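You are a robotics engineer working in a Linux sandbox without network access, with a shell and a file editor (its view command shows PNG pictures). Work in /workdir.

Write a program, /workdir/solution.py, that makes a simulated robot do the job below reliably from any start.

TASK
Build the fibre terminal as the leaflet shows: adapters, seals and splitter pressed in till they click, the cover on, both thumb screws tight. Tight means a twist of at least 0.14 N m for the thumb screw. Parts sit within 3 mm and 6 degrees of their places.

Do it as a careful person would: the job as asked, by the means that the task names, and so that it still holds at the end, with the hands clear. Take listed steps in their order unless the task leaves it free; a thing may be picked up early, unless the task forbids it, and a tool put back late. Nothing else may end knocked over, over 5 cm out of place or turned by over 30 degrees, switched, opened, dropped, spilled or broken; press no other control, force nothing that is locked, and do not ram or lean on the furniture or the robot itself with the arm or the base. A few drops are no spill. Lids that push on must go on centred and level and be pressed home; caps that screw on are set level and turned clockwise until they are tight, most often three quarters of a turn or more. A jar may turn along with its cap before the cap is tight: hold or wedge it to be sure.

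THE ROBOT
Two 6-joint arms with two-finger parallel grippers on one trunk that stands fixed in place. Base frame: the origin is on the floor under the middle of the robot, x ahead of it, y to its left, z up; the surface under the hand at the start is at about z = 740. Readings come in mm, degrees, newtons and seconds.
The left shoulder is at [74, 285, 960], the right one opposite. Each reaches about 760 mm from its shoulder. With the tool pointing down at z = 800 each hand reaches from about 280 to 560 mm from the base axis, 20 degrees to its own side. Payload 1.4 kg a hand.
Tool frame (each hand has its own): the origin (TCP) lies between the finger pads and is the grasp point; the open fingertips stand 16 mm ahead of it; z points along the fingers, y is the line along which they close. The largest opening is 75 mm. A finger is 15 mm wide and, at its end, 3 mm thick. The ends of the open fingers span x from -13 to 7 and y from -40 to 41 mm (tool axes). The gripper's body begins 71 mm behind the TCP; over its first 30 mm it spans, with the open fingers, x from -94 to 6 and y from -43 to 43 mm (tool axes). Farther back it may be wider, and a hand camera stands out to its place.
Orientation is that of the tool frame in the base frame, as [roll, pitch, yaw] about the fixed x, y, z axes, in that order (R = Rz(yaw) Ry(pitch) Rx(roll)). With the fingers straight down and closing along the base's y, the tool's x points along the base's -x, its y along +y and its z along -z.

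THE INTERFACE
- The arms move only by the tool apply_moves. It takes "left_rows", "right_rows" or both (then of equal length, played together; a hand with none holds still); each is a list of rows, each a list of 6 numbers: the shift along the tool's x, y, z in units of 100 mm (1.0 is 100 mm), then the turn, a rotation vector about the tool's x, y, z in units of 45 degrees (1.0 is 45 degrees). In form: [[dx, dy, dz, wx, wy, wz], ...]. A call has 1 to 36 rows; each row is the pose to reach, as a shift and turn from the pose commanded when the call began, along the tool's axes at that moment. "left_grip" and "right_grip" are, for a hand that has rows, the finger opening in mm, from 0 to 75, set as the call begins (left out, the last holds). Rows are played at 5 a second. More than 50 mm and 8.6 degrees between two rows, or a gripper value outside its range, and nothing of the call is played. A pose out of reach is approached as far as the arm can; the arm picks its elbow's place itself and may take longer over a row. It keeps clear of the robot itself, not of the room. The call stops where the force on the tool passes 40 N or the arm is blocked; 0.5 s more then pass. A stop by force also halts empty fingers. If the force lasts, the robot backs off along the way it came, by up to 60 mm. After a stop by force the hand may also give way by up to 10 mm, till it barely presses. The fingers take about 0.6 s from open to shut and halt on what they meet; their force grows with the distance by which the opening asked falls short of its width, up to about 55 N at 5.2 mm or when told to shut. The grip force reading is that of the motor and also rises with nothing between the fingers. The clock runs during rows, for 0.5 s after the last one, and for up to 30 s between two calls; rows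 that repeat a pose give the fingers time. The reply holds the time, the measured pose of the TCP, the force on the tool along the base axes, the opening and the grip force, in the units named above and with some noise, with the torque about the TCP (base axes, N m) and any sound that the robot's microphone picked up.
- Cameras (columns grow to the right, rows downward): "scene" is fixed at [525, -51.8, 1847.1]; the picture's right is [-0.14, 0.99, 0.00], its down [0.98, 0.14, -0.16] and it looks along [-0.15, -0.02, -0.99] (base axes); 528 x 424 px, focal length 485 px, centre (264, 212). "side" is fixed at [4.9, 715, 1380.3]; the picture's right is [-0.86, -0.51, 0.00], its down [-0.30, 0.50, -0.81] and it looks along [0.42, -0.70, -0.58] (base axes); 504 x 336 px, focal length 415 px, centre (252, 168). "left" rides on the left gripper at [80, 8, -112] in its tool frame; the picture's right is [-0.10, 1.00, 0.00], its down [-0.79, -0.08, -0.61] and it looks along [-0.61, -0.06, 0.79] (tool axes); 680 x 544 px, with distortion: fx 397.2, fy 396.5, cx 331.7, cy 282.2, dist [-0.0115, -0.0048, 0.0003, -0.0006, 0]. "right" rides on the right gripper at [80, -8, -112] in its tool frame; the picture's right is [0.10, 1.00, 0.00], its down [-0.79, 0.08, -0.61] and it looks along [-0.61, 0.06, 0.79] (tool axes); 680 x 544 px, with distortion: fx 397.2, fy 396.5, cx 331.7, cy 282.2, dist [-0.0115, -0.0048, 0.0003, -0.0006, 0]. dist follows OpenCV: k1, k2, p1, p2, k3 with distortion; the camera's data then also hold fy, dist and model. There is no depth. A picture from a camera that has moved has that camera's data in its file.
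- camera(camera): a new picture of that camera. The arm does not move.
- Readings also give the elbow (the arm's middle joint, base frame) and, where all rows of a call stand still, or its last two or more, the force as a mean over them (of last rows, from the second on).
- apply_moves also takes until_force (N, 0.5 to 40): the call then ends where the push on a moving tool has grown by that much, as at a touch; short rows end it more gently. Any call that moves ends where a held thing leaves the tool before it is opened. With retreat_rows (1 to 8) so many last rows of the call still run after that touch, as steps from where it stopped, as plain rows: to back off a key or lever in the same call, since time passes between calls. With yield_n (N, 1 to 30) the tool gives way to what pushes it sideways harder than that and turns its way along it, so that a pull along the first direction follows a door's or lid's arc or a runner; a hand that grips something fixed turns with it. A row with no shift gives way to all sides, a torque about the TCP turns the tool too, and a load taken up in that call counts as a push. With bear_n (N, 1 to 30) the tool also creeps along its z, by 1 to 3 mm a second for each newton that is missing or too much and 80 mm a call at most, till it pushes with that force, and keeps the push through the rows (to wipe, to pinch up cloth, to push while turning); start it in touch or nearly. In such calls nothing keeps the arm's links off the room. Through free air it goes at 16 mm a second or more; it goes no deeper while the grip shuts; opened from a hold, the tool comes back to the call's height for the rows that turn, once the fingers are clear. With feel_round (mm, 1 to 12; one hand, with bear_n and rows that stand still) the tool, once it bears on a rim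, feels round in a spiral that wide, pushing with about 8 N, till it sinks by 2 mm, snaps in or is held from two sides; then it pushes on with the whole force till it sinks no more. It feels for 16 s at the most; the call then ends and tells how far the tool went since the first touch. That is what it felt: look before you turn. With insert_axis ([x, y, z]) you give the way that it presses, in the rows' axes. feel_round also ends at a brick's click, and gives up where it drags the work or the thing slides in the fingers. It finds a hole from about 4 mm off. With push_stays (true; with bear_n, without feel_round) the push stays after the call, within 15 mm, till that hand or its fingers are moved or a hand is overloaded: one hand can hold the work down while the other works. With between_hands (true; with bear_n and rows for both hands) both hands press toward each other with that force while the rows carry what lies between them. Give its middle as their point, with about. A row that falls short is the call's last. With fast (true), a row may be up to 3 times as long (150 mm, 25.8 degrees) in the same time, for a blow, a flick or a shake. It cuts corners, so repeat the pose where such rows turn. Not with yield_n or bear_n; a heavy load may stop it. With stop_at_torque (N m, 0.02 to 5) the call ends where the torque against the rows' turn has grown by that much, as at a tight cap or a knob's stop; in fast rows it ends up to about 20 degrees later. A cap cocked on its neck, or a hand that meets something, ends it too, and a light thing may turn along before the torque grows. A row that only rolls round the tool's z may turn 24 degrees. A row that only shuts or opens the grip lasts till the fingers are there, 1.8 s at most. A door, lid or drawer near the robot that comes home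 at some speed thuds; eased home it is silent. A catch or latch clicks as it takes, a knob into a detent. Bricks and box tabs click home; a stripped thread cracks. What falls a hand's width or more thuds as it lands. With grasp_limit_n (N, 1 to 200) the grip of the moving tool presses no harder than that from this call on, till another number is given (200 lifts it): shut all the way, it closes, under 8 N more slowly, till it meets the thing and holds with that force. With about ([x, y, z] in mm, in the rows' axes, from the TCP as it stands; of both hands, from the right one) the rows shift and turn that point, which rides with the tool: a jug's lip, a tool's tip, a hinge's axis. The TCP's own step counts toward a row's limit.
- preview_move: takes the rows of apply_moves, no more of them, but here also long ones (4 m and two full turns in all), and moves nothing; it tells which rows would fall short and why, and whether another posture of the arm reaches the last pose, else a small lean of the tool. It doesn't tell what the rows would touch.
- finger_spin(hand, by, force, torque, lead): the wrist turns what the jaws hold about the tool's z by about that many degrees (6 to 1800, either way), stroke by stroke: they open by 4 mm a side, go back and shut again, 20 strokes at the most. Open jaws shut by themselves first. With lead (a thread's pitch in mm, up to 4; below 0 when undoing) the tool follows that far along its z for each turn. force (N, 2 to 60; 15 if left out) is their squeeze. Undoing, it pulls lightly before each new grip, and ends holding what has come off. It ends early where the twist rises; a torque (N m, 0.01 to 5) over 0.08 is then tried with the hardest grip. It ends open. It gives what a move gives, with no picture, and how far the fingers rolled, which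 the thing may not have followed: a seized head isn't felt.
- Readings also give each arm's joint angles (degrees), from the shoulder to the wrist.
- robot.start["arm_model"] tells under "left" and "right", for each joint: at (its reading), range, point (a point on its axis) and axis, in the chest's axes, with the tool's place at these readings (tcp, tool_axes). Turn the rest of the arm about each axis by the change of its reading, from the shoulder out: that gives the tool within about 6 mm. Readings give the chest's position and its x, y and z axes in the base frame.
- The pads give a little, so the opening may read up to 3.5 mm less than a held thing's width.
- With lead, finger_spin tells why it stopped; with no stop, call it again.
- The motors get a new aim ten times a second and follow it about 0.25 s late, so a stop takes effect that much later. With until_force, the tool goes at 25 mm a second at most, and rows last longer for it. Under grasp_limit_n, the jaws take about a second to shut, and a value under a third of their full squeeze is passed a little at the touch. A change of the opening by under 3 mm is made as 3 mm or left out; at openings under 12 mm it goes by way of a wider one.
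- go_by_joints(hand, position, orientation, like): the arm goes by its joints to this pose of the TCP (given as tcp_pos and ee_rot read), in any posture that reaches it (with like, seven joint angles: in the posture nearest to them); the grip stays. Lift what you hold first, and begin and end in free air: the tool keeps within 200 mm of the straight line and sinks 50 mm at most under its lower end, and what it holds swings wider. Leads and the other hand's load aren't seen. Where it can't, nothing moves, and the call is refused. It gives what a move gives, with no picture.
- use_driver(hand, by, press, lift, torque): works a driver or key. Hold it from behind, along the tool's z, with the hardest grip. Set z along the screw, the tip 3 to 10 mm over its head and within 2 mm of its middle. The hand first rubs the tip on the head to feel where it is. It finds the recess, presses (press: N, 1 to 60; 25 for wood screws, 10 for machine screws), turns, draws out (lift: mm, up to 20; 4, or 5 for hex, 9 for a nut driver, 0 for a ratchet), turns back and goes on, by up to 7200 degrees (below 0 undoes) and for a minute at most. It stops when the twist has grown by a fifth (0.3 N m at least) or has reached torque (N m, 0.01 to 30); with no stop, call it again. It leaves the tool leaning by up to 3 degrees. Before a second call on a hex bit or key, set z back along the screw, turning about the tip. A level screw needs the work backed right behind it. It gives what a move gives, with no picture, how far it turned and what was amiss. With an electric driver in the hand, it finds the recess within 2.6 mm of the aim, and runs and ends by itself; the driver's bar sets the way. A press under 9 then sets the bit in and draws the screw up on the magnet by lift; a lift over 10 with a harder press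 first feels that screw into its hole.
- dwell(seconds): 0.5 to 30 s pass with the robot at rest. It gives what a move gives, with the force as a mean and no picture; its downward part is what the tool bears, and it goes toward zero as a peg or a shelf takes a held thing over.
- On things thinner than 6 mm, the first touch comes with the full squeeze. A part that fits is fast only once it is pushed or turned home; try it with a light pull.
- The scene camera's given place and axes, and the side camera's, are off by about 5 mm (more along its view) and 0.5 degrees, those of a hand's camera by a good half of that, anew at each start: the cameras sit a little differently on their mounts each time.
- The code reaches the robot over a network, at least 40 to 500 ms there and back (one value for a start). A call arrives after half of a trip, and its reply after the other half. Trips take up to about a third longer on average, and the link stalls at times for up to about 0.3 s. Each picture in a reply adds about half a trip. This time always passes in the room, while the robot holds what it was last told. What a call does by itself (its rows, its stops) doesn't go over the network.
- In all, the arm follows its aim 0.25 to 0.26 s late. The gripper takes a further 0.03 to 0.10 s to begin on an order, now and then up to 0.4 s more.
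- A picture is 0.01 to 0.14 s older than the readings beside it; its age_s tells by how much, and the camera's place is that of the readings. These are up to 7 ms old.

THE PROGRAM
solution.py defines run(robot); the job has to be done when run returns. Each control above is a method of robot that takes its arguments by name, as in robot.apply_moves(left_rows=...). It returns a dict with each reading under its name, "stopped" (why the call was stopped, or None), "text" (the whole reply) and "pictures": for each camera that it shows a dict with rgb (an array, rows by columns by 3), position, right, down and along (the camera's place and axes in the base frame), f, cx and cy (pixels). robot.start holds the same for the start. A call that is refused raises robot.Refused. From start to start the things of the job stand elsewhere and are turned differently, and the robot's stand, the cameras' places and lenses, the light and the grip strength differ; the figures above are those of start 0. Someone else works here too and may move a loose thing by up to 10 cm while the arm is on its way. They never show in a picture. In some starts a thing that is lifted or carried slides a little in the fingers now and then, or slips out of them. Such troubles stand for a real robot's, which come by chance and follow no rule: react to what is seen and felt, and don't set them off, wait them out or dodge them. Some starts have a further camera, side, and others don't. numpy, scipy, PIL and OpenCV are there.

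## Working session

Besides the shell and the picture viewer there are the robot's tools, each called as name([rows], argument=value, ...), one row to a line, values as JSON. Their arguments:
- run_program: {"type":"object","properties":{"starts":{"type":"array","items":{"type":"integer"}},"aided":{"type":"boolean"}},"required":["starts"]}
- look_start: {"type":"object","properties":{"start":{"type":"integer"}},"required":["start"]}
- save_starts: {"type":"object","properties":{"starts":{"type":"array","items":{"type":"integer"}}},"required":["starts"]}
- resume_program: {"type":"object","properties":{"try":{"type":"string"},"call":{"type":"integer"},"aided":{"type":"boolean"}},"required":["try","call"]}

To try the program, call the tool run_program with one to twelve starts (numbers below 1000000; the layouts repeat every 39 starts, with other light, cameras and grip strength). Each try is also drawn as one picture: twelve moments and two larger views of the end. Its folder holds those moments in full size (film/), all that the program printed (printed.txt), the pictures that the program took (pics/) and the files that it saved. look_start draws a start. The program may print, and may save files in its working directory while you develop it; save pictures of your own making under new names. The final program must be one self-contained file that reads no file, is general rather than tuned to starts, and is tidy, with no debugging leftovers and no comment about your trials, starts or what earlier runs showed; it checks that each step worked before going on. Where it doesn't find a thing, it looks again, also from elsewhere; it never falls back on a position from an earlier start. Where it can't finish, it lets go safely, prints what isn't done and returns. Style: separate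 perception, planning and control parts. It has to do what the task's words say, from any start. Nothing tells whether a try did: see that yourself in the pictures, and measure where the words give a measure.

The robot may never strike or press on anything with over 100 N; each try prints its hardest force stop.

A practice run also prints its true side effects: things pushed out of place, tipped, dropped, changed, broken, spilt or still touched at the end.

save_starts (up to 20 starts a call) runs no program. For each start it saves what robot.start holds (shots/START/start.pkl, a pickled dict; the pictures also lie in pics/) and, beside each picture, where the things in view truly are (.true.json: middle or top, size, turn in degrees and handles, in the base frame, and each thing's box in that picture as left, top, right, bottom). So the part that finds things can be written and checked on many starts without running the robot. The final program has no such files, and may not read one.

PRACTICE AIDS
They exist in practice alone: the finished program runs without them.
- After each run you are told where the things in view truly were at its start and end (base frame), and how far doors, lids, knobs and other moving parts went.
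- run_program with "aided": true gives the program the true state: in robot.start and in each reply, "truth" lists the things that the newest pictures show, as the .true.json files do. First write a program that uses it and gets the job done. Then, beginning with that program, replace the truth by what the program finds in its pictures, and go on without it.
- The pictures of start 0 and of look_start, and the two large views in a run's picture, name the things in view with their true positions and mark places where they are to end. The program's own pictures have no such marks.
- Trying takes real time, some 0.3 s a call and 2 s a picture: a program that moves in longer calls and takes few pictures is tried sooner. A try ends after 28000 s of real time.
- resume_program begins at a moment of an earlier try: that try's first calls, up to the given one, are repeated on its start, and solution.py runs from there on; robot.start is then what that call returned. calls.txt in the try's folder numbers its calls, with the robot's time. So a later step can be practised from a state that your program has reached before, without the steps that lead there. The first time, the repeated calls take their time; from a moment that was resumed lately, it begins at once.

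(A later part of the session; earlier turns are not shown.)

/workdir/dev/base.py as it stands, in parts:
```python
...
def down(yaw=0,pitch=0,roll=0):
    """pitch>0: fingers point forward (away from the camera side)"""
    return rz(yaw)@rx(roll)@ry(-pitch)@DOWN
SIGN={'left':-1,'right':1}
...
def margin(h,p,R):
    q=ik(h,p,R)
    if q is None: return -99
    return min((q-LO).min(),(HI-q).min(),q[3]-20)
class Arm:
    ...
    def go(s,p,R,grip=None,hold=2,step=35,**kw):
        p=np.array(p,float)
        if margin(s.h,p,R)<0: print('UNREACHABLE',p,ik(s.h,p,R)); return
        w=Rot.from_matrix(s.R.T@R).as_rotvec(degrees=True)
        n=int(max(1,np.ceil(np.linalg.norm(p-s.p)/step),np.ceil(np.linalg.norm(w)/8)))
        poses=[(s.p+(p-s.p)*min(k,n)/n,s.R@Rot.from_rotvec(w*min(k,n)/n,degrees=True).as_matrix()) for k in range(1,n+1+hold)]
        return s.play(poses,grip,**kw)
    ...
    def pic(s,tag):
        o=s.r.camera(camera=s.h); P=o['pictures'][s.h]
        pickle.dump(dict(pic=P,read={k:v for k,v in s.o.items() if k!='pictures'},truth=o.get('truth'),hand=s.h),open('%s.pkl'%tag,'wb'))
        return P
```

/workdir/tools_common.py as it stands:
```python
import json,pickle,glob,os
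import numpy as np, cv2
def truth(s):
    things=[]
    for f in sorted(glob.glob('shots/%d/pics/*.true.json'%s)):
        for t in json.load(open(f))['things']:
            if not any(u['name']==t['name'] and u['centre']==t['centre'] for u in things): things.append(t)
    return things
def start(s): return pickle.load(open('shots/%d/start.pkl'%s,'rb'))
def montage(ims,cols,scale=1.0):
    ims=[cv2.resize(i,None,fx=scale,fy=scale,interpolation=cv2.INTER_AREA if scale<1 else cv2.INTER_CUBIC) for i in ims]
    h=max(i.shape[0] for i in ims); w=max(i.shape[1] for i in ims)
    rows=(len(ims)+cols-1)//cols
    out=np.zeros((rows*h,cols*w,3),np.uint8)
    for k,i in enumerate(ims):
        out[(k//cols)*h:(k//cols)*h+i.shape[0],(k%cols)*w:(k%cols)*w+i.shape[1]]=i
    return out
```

```bash
cd /workdir; cat > solution.py <<'E'
import sys; sys.path.insert(0,'/workdir/dev')
from base import *
def run(robot):
    L=Arm(robot,'left',None);R=Arm(robot,'right',None)
    R.go([300,-400,960],down(0))
    L.go([500,130,1000],down(0,55),grip=75)
    k=0
    for p,pi in (([690,150,990],55),([690,60,990],55),([660,50,915],55),([660,150,915],55),([630,100,850],55)):
        L.go(p,down(0,pi)); L.pic('leaf%d'%k);k+=1
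    L.go([400,300,960],down(0,20))
    R.go([500,-150,1000],down(0,55),grip=75)
    for p,pi in (([700,-150,990],55),([690,-50,990],55),([660,-50,915],55),([660,-130,915],55),([630,-90,850],55)):
        R.go(p,down(0,pi)); R.pic('leaf%d'%k);k+=1
E
```

```text
(no output)
```

run_program(starts=[0])

```text
start 0: the program ran to its end; ended at 36 s after 22 calls; force stops 0; side effects: none; picture: runs/005_start0/film.png
truly, at the start (base frame, mm): terminal case middle [476.0, -23.0, 758.0], turned 175.0 degrees; slack spool middle [583.0, -327.0, 749.0], turned 158.0 degrees; desiccant capsule middle [274.0, -118.0, 749.0], turned -65.0 degrees; splice deck middle [279.0, 275.0, 746.0], turned 86.0 degrees; terminal cover middle [506.0, 254.0, 757.0], turned -104.0 degrees; flanged adapter middle [299.0, -274.0, 745.0], turned 168.0 degrees; flanged adapter middle [522.0, -203.0, 745.0], turned -5.0 degrees; flanged adapter middle [566.0, -261.0, 745.0], turned -109.0 degrees; flanged adapter middle [353.0, -139.0, 745.0], turned -11.0 degrees; cable seal middle [381.0, -417.0, 746.0], turned -51.0 degrees; cable seal middle [443.0, -137.0, 746.0], turned 3.0 degrees; splitter cassette middle [445.0, -207.0, 748.0], turned -162.0 degrees; thumb screw middle [342.0, -215.0, 750.0], turned 26.0 degrees; thumb screw middle [314.0, 42.0, 750.0], turned 162.0 degrees; screw holder middle [280.0, -40.0, 749.0], turned -90.0 degrees
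truly, at the end (base frame, mm): terminal case middle [476.0, -23.0, 758.0], turned 175.0 degrees; slack spool middle [583.0, -327.0, 749.0], turned 158.0 degrees; desiccant capsule middle [274.0, -118.0, 749.0], turned -65.0 degrees; splice deck middle [279.0, 275.0, 746.0], turned 86.0 degrees; terminal cover middle [506.0, 254.0, 757.0], turned -104.0 degrees; flanged adapter middle [299.0, -274.0, 745.0], turned 168.0 degrees; flanged adapter middle [522.0, -203.0, 745.0], turned -5.0 degrees; flanged adapter middle [566.0, -261.0, 745.0], turned -109.0 degrees; flanged adapter middle [353.0, -139.0, 745.0], turned -11.0 degrees; cable seal middle [381.0, -417.0, 746.0], turned -51.0 degrees; cable seal middle [443.0, -137.0, 746.0], turned 3.0 degrees; splitter cassette middle [445.0, -207.0, 748.0], turned -162.0 degrees; thumb screw middle [342.0, -215.0, 750.0], turned 26.0 degrees; thumb screw middle [314.0, 42.0, 750.0], turned 162.0 degrees; leaflet middle [747.0, -7.0, 873.0], turned -86.0 degrees; screw holder middle [280.0, -40.0, 749.0], turned -90.0 degrees
r 2.2 cmd [ 300. -400.  960.] err [-2.   0.  -0.4] [-0.2  0.1 -0.1] q [-19.4, 6.1, 0.0, 102.8, 71.1, 90.2, -19.3] F [-1.2, 0.1, -0.6] w 75.0 0.1  
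l 5.2 cmd [ 500.  130. 1000.] err [-0.2 -3.2 -3. ] [ 0.   0.6 -0.2] q [27.6, 10.2, 0.0, 103.6, 15.2, 112.0, 16.8] F [1.3, -0.4, 0.3] w 75.0 0.0  
l 7.7 cmd [690. 150. 990.] err [ 0.2 -0.5  1.2] [-0.1 -0.   0. ] q [16.2, 54.1, 0.0, 38.0, 34.0, 103.1, 9.5] F [9.2, -3.6, 3.5] w 75.0 0.0  
UNREACHABLE [690.  60. 990.] None
l 11.1 cmd [660.  50. 915.] err [0.1 2.1 5. ] [-0.2 -0.2 -0.2] q [26.8, 55.4, 0.0, 51.5, 21.0, 111.4, 16.1] F [1.6, -0.9, 0.2] w 75.0 0.1  
l 13.5 cmd [660. 150. 915.] err [ 2.   1.1 -1.9] [-0.1  0.1  0.4] q [16.9, 45.4, 0.0, 71.3, 9.6, 104.1, 10.2] F [2.2, -1.9, 0.4] w 75.0 0.1  
l 16.1 cmd [630. 100. 850.] err [1.4 0.9 4. ] [-0.2 -0.3 -0.2] q [23.3, 47.4, 0.0, 82.1, -2.5, 108.6, 13.8] F [-0.4, 0.6, 1.0] w 75.0 0.0  
l 20.1 cmd [400. 300. 960.] err [ 1.5 -1.1 -2.7] [0.3 0.1 0.2] q [0.4, 6.5, 0.0, 102.8, 50.8, 90.5, 0.5] F [-0.7, -0.1, -1.3] w 75.0 0.0  
r 23.5 cmd [ 500. -150. 1000.] err [-2.  -0.8  0.1] [-0.1  0.4  0.2] q [24.4, 7.3, 0.0, 106.6, 14.0, 109.5, 14.5] F [-2.2, -0.8, -1.2] w 75.0 0.1  
r 26.1 cmd [ 700. -150.  990.] err [-1.2  0.5  5.2] [ 0.3 -0.7 -0.1] q [15.9, 58.0, 0.0, 30.1, 37.2, 103.0, 9.5] F [-14.5, -4.0, -3.6] w 75.0 0.0  
UNREACHABLE [690. -50. 990.] None
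r 29.5 cmd [660. -50. 915.] err [-1.5 -1.6 -3.3] [-0.1  0.3  0.3] q [26.9, 55.7, 0.0, 52.3, 20.4, 111.5, 16.1] F [3.4, 0.7, -0.1] w 75.0 0.0  
r 32.1 cmd [ 660. -130.  915.] err [-1.6 -2.2 -4.2] [-0.1  0.5 -0.3] q [19.0, 46.5, 0.0, 69.7, 10.9, 105.6, 11.4] F [2.8, 2.1, -0.4] w 75.0 0.1  
r 34.7 cmd [630. -90. 850.] err [-0.6 -1.2  4.8] [ 0.2 -0.2  0.2] q [24.4, 47.8, 0.0, 81.0, -1.5, 109.6, 14.5] F [0.2, 0.1, 1.1] w 75.0 0.1
```

```bash
cd /workdir; python3 -c "
from tools_common import *
ims=[pickle.load(open('runs/005_start0/leaf%d.pkl'%k,'rb'))['pic']['rgb'][::-1,::-1,::-1] for k in (0,2,3,5,7,8)]
cv2.imwrite('tmp/a.png',montage([np.ascontiguousarray(i) for i in ims],3,1.0))
"
```

```text
(no output)
```

View /workdir/tmp/a.png

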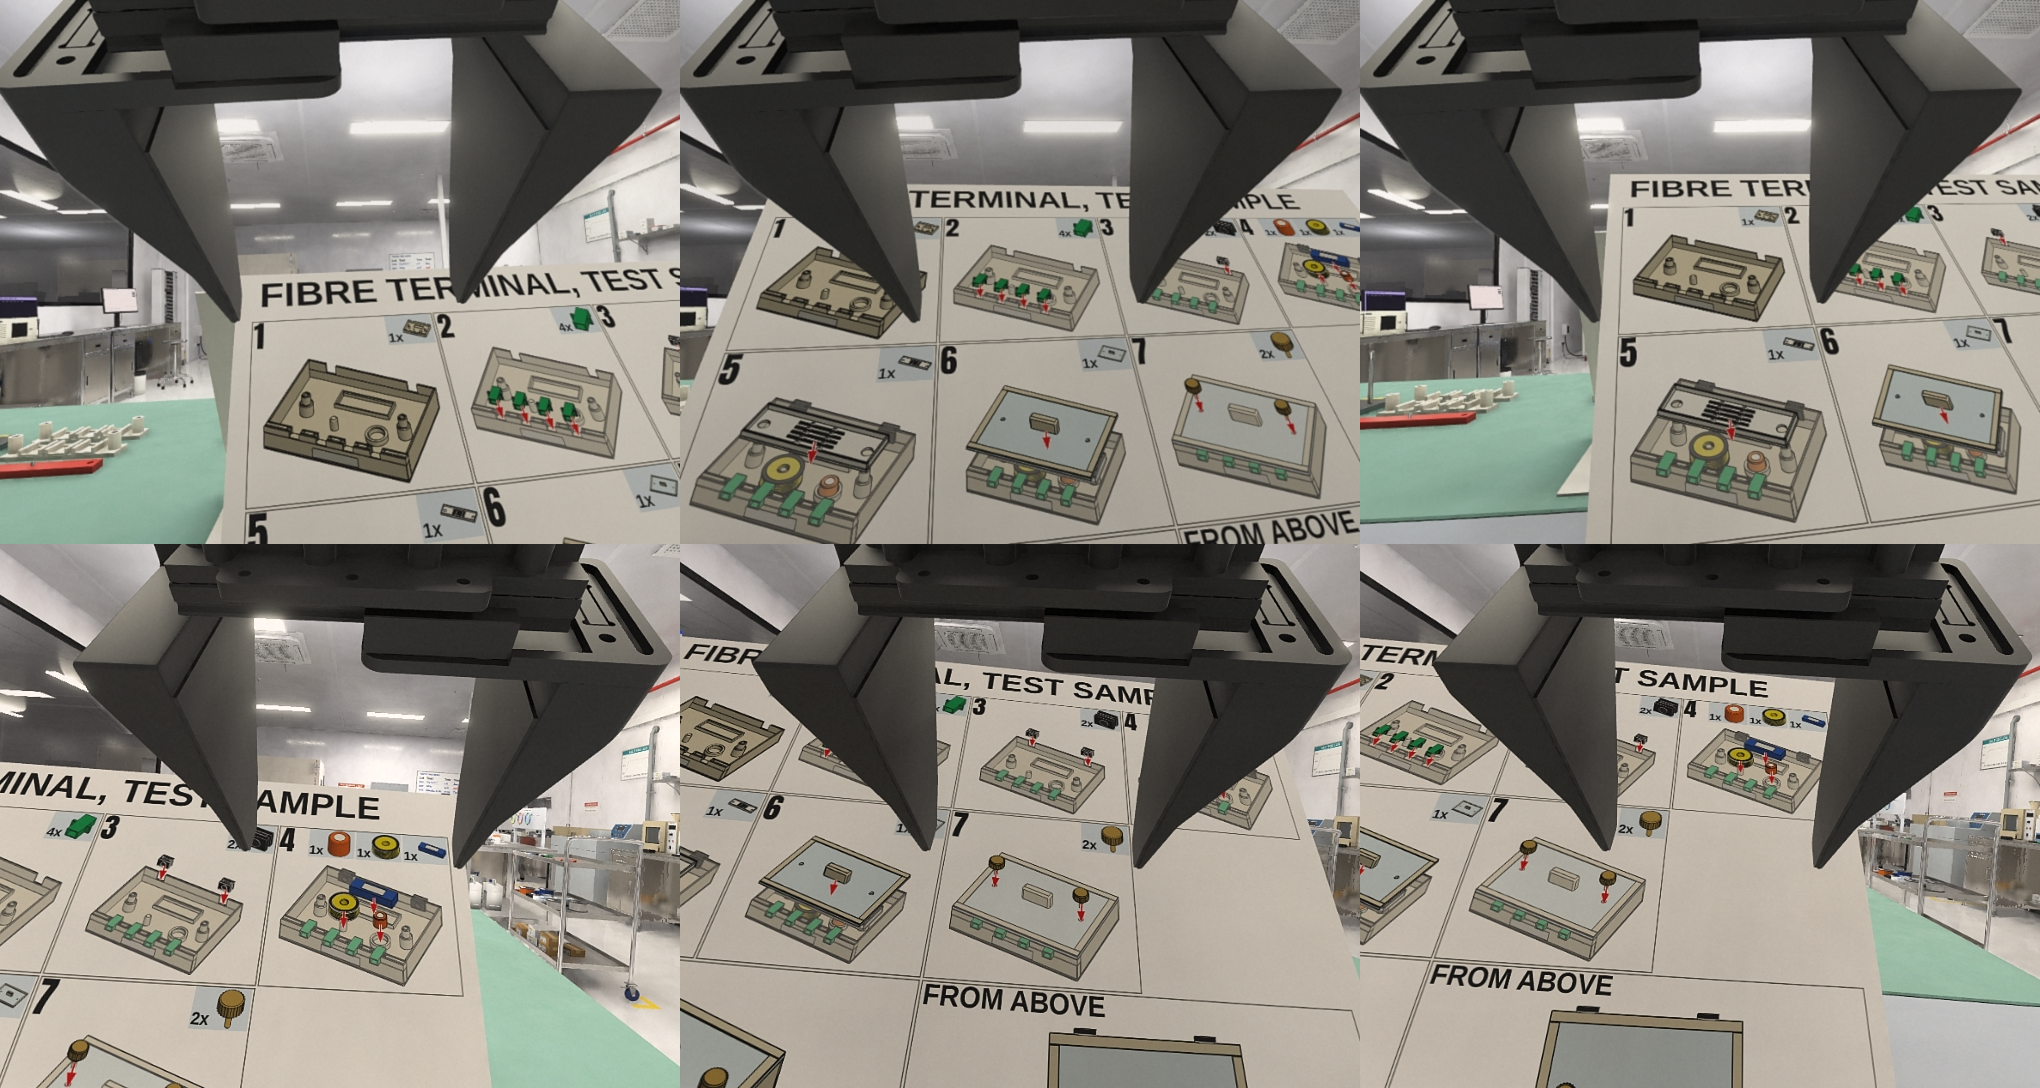

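```bash
cd /workdir; python3 -c "
from tools_common import *
def g(k): return np.ascontiguousarray(pickle.load(open('runs/005_start0/leaf%d.pkl'%k,'rb'))['pic']['rgb'][::-1,::-1,::-1])
def z(im,x,y,w,h,s=3): return cv2.resize(im[y:y+h,x:x+w],None,fx=s,fy=s,interpolation=cv2.INTER_CUBIC)
ims=[z(g(0),430,300,210,170),z(g(5),70,270,210,170),z(g(5),260,280,210,170),z(g(2),10,350,240,190,2.6),cv2.resize(g(9)[150:544,100:590],(630,510)),cv2.resize(g(4)[150:544,100:590],(630,510))]
cv2.imwrite('tmp/a.png',montage(ims,3,1.0))
"
```

```text
(no output)
```

View /workdir/tmp/a.png

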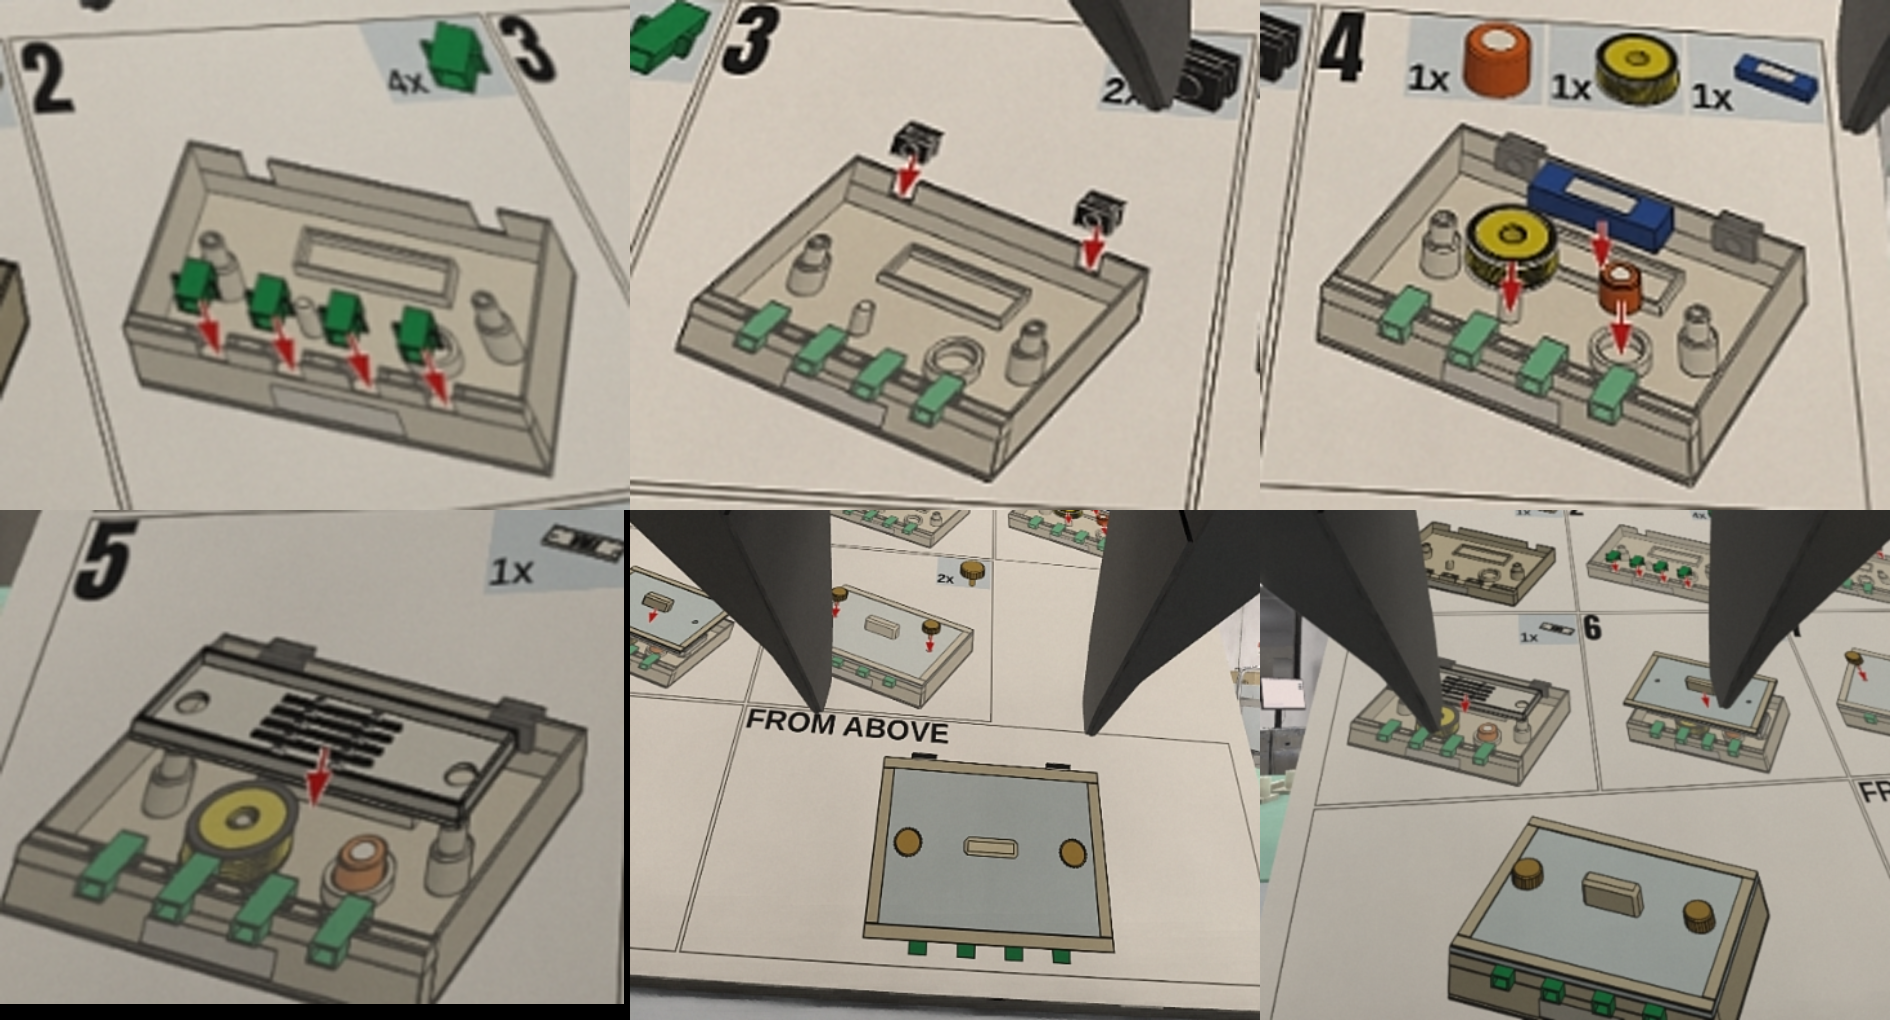

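```bash
cd /workdir; cat > solution.py <<'E'
import sys; sys.path.insert(0,'/workdir/dev')
from base import *
def azim(h,p): return np.degrees(np.arctan2(p[1]+300*SIGN[h],p[0]-60))
def look(A,t,dyaw,pitch,dist,tag):
    t=np.array(t,float)
    R=down(azim(A.h,t)+dyaw,pitch)
    d=np.array([-0.42,0,0.9])
    p=t-R@(np.array([80,0,-112])+d*dist)
    if p[2]<790: p=p+np.array([0,0,790-p[2]])
    if margin(A.h,p,R)<1: print('skip',tag); return
    if np.linalg.norm(A.p-p)>90: A.go(A.p+[0,0,50],A.R,quiet=True); A.go(p+[0,0,50],R,quiet=True)
    A.go(p,R); A.pic(tag)
def run(robot):
    L=Arm(robot,'left',None);R=Arm(robot,'right',None)
    L.go([330,300,900],down(0))
    T={}
    for t in robot.start['truth']: T.setdefault(t['name'],[]).append(t['centre'])
    for name,t,views in (('seal',T['cable seal'][0],[(-90,0),(-45,20),(0,0),(0,35),(45,20),(90,0),(90,35),(-90,35)]),
        ('ada',T['flanged adapter'][0],[(-90,20),(-45,0),(0,20),(45,0),(90,20)]),
        ('scr',T['thumb screw'][0],[(90,10),(45,10),(0,0),(-45,10),(-90,10)]),
        ('cap',T['desiccant capsule'][0],[(0,10)]),('spl',T['splitter cassette'][0],[(0,10),(70,10)]),('spo',T['slack spool'][0],[(0,0),(0,30)])):
        for k,(y,pi) in enumerate(views): look(R,t,y,pi,160,'%s%d'%(name,k))
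    c=np.array(T['terminal case'][0])
    k=0
    for off,y,pi,d in (([0,0,0],0,0,260),([0,0,0],-60,0,260),([0,0,0],60,0,260),([0,0,0],0,-20,260),([-45,50,15],55,0,170),([30,50,15],55,0,170),([-45,50,15],-30,0,170),([-60,-65,15],55,0,170),([60,-65,15],55,0,170),([-60,-65,15],-30,0,170),([0,-30,0],55,0,190),([-50,0,0],-30,0,190)):
        look(R,c+off,y,pi,d,'caseR%d'%k);k+=1
    look(R,T['screw holder'][0],0,0,170,'hold0');look(R,T['screw holder'][0],-60,10,170,'hold1')
    R.go(R.p+[0,0,60],R.R);R.go([330,-300,900],down(0))
    k=0
    for off,y,pi,d in (([0,0,0],0,0,260),([0,0,0],-60,0,260),([0,0,0],60,0,260),([-45,50,15],-55,0,170),([30,50,15],-55,0,170),([-45,50,15],-55,30,170),([-60,-65,15],-55,0,170),([0,0,0],-55,0,190)):
        look(L,c+off,y,pi,d,'caseL%d'%k);k+=1
    for name,t,views in (('deck',T['splice deck'][0],[(0,0,220),(-70,0,220),(0,30,220),(70,0,180)]),('cov',T['terminal cover'][0],[(0,0,260),(70,0,260),(-70,0,260),(0,35,230),(-70,35,230)])):
        for k,(y,pi,d) in enumerate(views): look(L,t,y,pi,d,'%s%d'%(name,k))
E
```

```text
(no output)
```

run_program(starts=[0], aided=true)

```text
start 0: the program ran to its end; ended at 192 s after 103 calls; force stops 0; side effects: none; picture: runs/006_start0/film.png
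truly, at the start (base frame, mm): terminal case middle [476.0, -23.0, 758.0], turned 175.0 degrees; slack spool middle [583.0, -327.0, 749.0], turned 158.0 degrees; desiccant capsule middle [274.0, -118.0, 749.0], turned -65.0 degrees; splice deck middle [279.0, 275.0, 746.0], turned 86.0 degrees; terminal cover middle [506.0, 254.0, 757.0], turned -104.0 degrees; flanged adapter middle [299.0, -274.0, 745.0], turned 168.0 degrees; flanged adapter middle [522.0, -203.0, 745.0], turned -5.0 degrees; flanged adapter middle [566.0, -261.0, 745.0], turned -109.0 degrees; flanged adapter middle [353.0, -139.0, 745.0], turned -11.0 degrees; cable seal middle [381.0, -417.0, 746.0], turned -51.0 degrees; cable seal middle [443.0, -137.0, 746.0], turned 3.0 degrees; splitter cassette middle [445.0, -207.0, 748.0], turned -162.0 degrees; thumb screw middle [342.0, -215.0, 750.0], turned 26.0 degrees; thumb screw middle [314.0, 42.0, 750.0], turned 162.0 degrees; screw holder middle [280.0, -40.0, 749.0], turned -90.0 degrees
truly, at the end (base frame, mm): terminal case middle [476.0, -23.0, 758.0], turned 175.0 degrees; slack spool middle [583.0, -327.0, 749.0], turned 158.0 degrees; desiccant capsule middle [274.0, -118.0, 749.0], turned -65.0 degrees; splice deck middle [279.0, 275.0, 746.0], turned 86.0 degrees; terminal cover middle [506.0, 254.0, 757.0], turned -104.0 degrees; flanged adapter middle [299.0, -274.0, 745.0], turned 168.0 degrees; flanged adapter middle [522.0, -203.0, 745.0], turned -5.0 degrees; flanged adapter middle [566.0, -261.0, 745.0], turned -109.0 degrees; flanged adapter middle [353.0, -139.0, 745.0], turned -11.0 degrees; cable seal middle [381.0, -417.0, 746.0], turned -51.0 degrees; cable seal middle [443.0, -137.0, 746.0], turned 3.0 degrees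; splitter cassette middle [445.0, -207.0, 748.0], turned -162.0 degrees; thumb screw middle [342.0, -215.0, 750.0], turned 26.0 degrees; thumb screw middle [314.0, 42.0, 750.0], turned 162.0 degrees; screw holder middle [280.0, -40.0, 749.0], turned -90.0 degrees; leaflet middle [747.0, -7.0, 873.0], turned -86.0 degrees
, 73.0, 89.9, -50.7] F [2.0, 0.9, 1.3] w 75.0 0.1  
r 122.5 cmd [426.2 -23.  817. ] err [-0.2 -0.1 -2.6] [-0.2  0.4  0.3] q [34.6, 60.5, 0.0, 51.5, 68.5, 90.0, 27.2] F [3.0, 2.3, 0.3] w 75.0 0.1  
r 129.3 cmd [285.6 -33.4 790. ] err [0.6 2.7 1.5] [ 0.2 -0.2 -0.4] q [49.9, 37.9, 0.0, 98.5, 43.3, 90.0, 0.5] F [0.1, -0.6, 1.7] w 75.0 0.0  
r 132.9 cmd [281.3 -40.2 790.9] err [-0.9  0.2 -1.6] [-0.2  0.5  0.1] q [47.5, 28.5, 0.0, 113.8, 32.7, 98.2, 57.3] F [0.7, 0.2, -1.0] w 75.0 0.1  
r 135.3 cmd [281.3 -40.2 850.9] err [-2.1 -1.3 -1.9] [-0.2  0.5  0.2] q [47.5, 21.3, 0.0, 108.9, 45.0, 98.1, 57.2] F [1.0, 0.3, 0.1] w 75.0 0.1  
r 138.2 cmd [ 330. -300.  900.] err [ 1.2 -1.7  1.3] [-0.3 -0.1 -0.1] q [-0.2, 11.9, 0.0, 109.5, 58.5, 90.3, -0.1] F [-0.6, 0.1, -1.1] w 75.0 0.1  
skip caseL0
skip caseL1
skip caseL2
l 145.4 cmd [430.8  18.4 814. ] err [1.8 0.1 2.5] [-0.4 -0.4  0.1] q [41.2, 57.7, 0.0, 56.1, 65.6, 89.9, -50.0] F [-0.2, -0.2, -0.7] w 75.0 0.1  
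skip caseL4
l 148.3 cmd [431.3  40.  812.8] err [-0.7  0.4 -3.1] [ 0.5  0.2 -0.1] q [30.1, 39.4, 0.0, 91.9, 33.7, 64.4, -57.7] F [5.2, -2.9, -0.7] w 75.0 0.0  
skip caseL6
skip caseL7
l 156.2 cmd [266.7 276.4 832. ] err [-0.8 -0.7  0.7] [-0.3 -0.1 -0.1] q [6.6, 6.0, 0.0, 134.1, 39.8, 89.7, 0.0] F [-0.3, 0.7, 1.7] w 75.0 0.0  
l 160.1 cmd [276.1 287.1 832. ] err [ 0.8  0.3 -0.1] [-0.   0.2  0.6] q [13.6, 2.8, 0.0, 137.9, 39.5, 89.9, -62.3] F [2.2, 0.1, 0.0] w 75.0 0.0  
l 163.4 cmd [225.6 281.1 814.3] err [13.6  0.8  4.4] [  4.1   4.5 -14.6] q [5.8, -23.9, 0.0, 163.0, 16.3, 86.2, -15.2] F [2.5, -1.2, 1.0] w 75.0 0.0  
l 167.3 cmd [281.  278.9 796. ] err [ 6.8 -9.  -2.9] [  4.6   4.9 -14.5] q [2.5, 17.1, 0.0, 132.0, 35.4, 94.9, 51.7] F [-1.1, -0.9, 0.6] w 75.0 0.1  
l 174.2 cmd [477. 257. 879.] err [-13.9 -57.5 -27. ] [  4.4   5.  -10.2] q [15.5, 53.5, 0.0, 57.2, 74.9, 93.5, -0.5] F [-5.8, 2.1, -1.4] w 75.0 0.1  
l 178.1 cmd [493.3 227.7 879. ] err [-17.  -61.4 -33.2] [  4.4   4.7 -10.7] q [13.9, 51.4, 0.0, 61.2, 72.7, 93.6, 67.5] F [2.1, -1.2, -0.2] w 75.0 0.0  
l 183.7 cmd [498.9 282.3 879. ] err [ -7.3 -62.1 -30.6] [  4.5   5.  -10. ] q [17.1, 51.5, 0.0, 61.6, 72.6, 93.3, -68.7] F [0.5, -0.7, -1.2] w 75.0 0.0  
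l 187.6 cmd [438.3 261.  825.3] err [-13.9 -47.2 -24.8] [  4.3   4.6 -10.5] q [14.5, 20.6, 0.0, 127.5, 2.1, 91.9, -3.4] F [1.8, 0.2, -2.2] w 75.0 0.1  
l 191.4 cmd [489.4 320.  825.3] err [ -5.1 -58.3 -22.9] [  4.5   4.4 -10.1] q [-0.9, 44.5, 0.0, 84.2, 53.1, 60.0, -86.2] F [-3.1, -0.5, 0.9] w 75.0 0.1
```

```bash
cd /workdir; cat >> tools_common.py <<'E'
def shot(run,tag): return pickle.load(open(glob.glob('/workdir/runs/%s*/%s.pkl'%(run,tag))[0],'rb'))
def bgr(d): return np.ascontiguousarray(d['pic']['rgb'][:,:,::-1])
def gamma(im,g): return (255*(im/255.)**g).astype(np.uint8)
def crop(im,c,r,s):
    M=np.array([[s,0,r*s-c[0]*s],[0,s,r*s-c[1]*s]],float)
    return cv2.warpAffine(im,M,(int(2*r*s),int(2*r*s)),flags=cv2.INTER_CUBIC)
def centre_of(d,name,k=0):
    b=[t for t in d['truth'] if t['name']==name][k]
    P=d['pic'];v=np.array(b['centre'])-P['position']
    return np.array([P['cx']+P['f']*v@P['right']/(v@P['along']),P['cy']+P['f']*v@P['down']/(v@P['along'])])
E
ls runs/006_start0/*.pkl | xargs -n1 basename | tr '\n' ' '; grep -n skip runs/006_start0/printed.txt | tr '\n' ' '; python3 -c "
from tools_common import *
ims=[]
for k in range(8):
    try: d=shot('006','seal%d'%k)
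    except: continue
    ims.append(gamma(crop(bgr(d)[::1],centre_of(d,'cable seal'),55,4),0.55)[::-1,::-1])
cv2.imwrite('tmp/a.png',montage(ims,4))
ims=[]
for n,nm,kk in (('ada','flanged adapter',5),('scr','thumb screw',5)):
  for k in range(kk):
    try: d=shot('006','%s%d'%(n,k))
    except: continue
    ims.append(gamma(crop(bgr(d),centre_of(d,nm),60,3),0.9)[::-1,::-1])
cv2.imwrite('tmp/b.png',montage(ims,5))
"
```

```text
ada0.pkl ada1.pkl ada2.pkl ada3.pkl ada4.pkl cap0.pkl caseL3.pkl caseL5.pkl caseR10.pkl caseR11.pkl caseR4.pkl caseR7.pkl caseR9.pkl cov0.pkl cov1.pkl cov2.pkl cov3.pkl cov4.pkl deck0.pkl deck1.pkl deck2.pkl deck3.pkl hold0.pkl hold1.pkl scr0.pkl scr1.pkl scr2.pkl scr3.pkl scr4.pkl seal0.pkl seal1.pkl seal2.pkl seal3.pkl seal4.pkl seal5.pkl seal6.pkl seal7.pkl spl0.pkl spl1.pkl spo1.pkl 23:skip spo0 25:skip caseR0 26:skip caseR1 27:skip caseR2 28:skip caseR3 31:skip caseR5 32:skip caseR6 35:skip caseR8 43:skip caseL0 44:skip caseL1 45:skip caseL2 47:skip caseL4 49:skip caseL6 50:skip caseL7 
```

View /workdir/tmp/a.png

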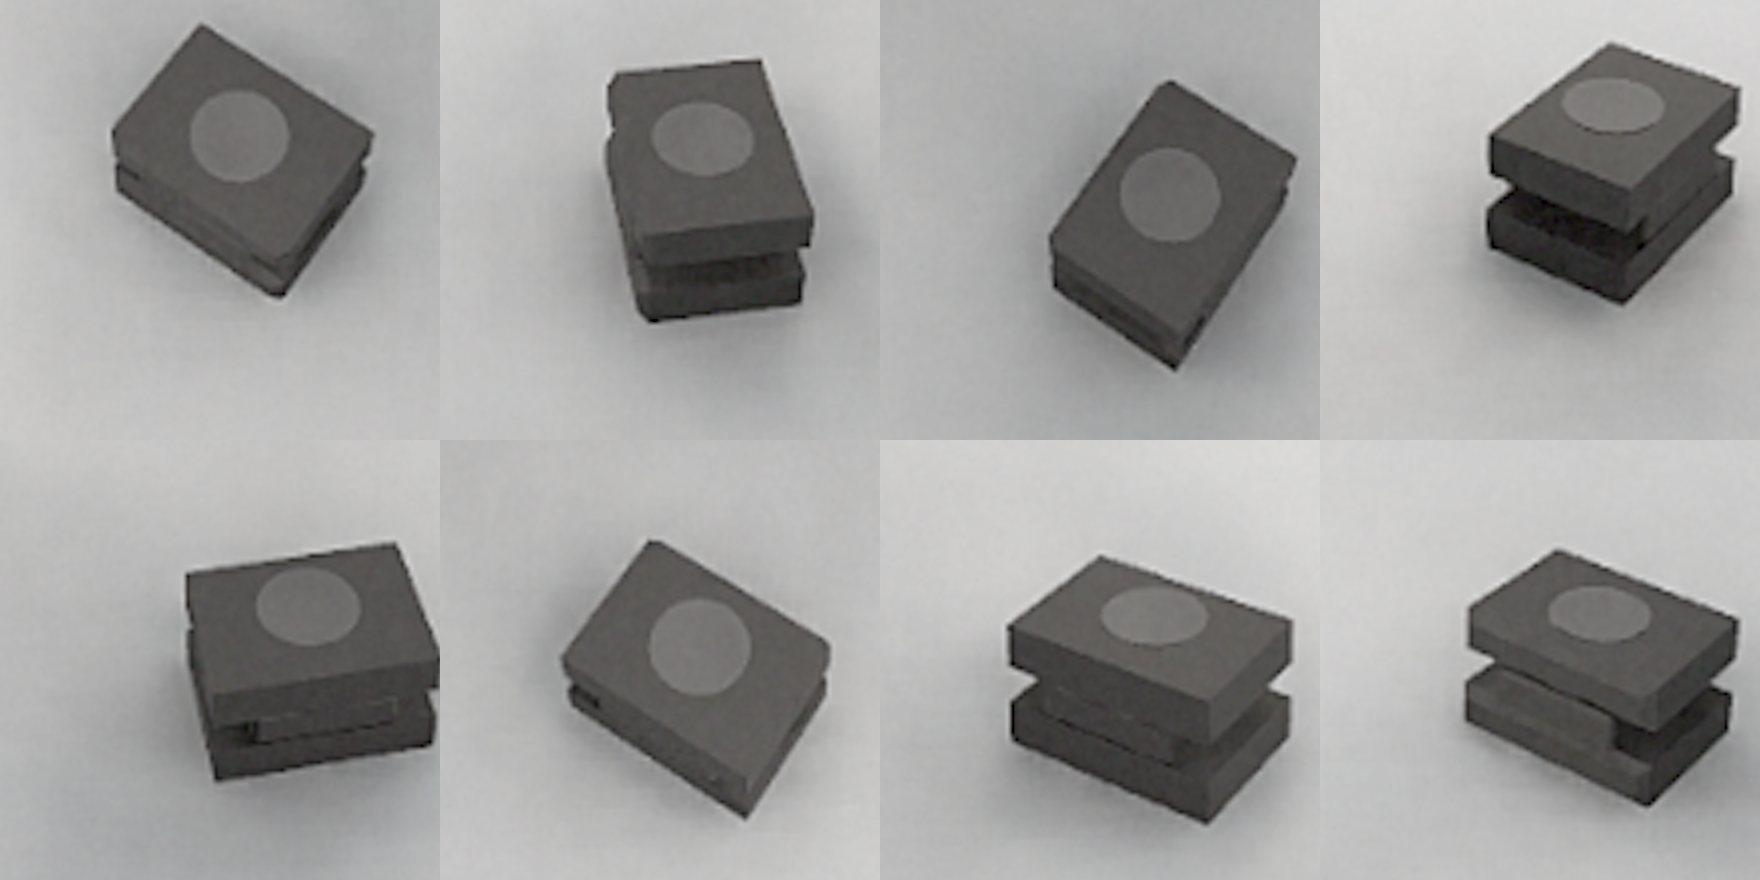

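View /workdir/tmp/b.png

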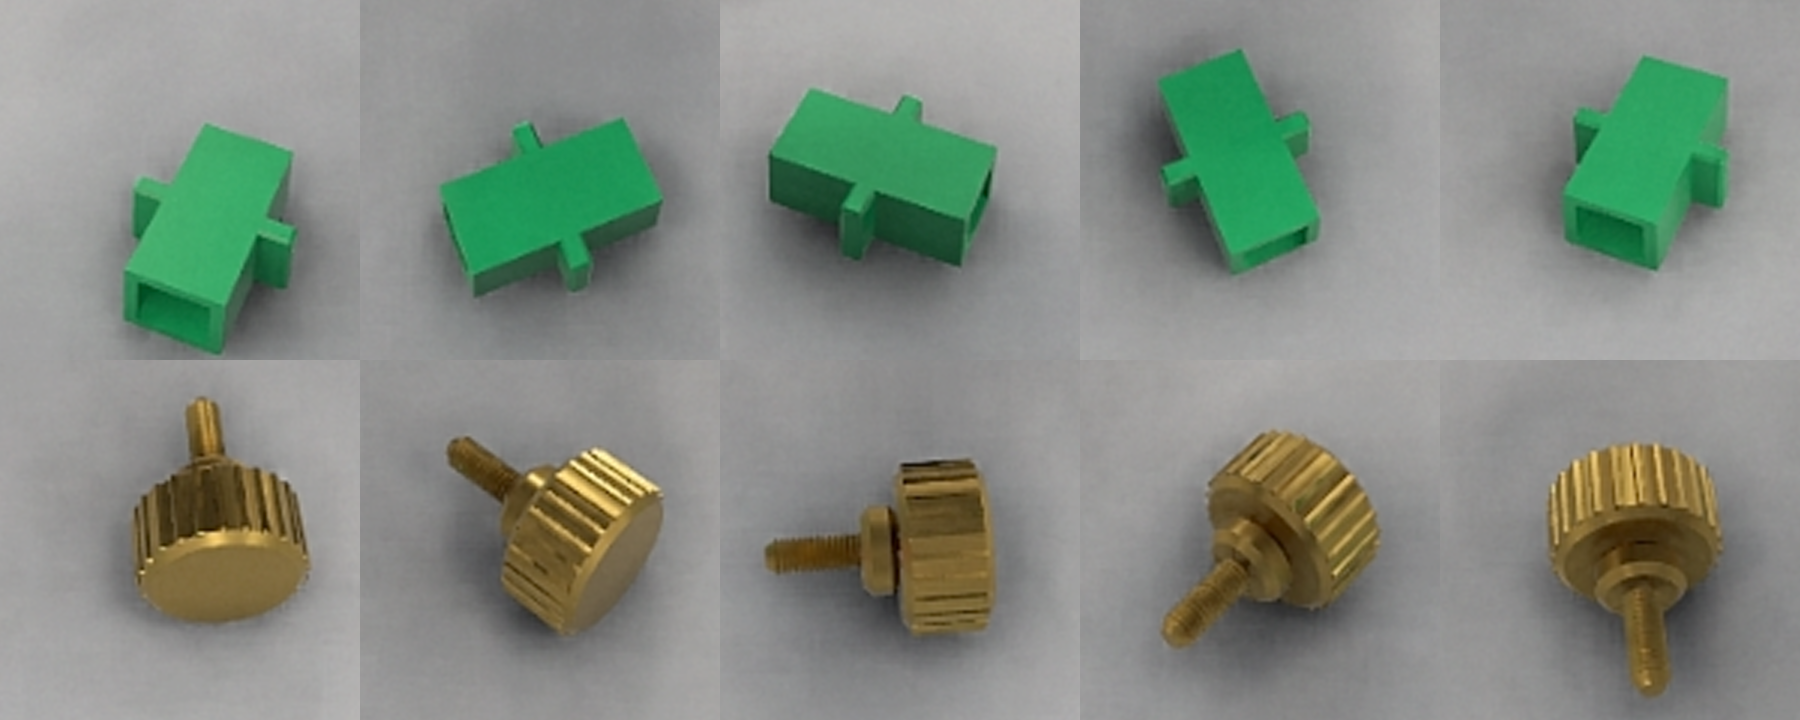

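```bash
cd /workdir; python3 -c "
from tools_common import *
ims=[bgr(shot('006',t))[0:340][::-1,::-1] for t in ('caseL3','caseL5','caseR4','caseR7','caseR10','caseR11')]
cv2.imwrite('tmp/a.png',montage(ims,2,1.4))
ims=[bgr(shot('006',t))[0:340,60:620][::-1,::-1] for t in ('cap0','spl0','spo1','hold0','deck0','deck3','cov0','cov3','cov4')]
cv2.imwrite('tmp/b.png',montage(ims,3,1.15))
"
```

```text
(no output)
```

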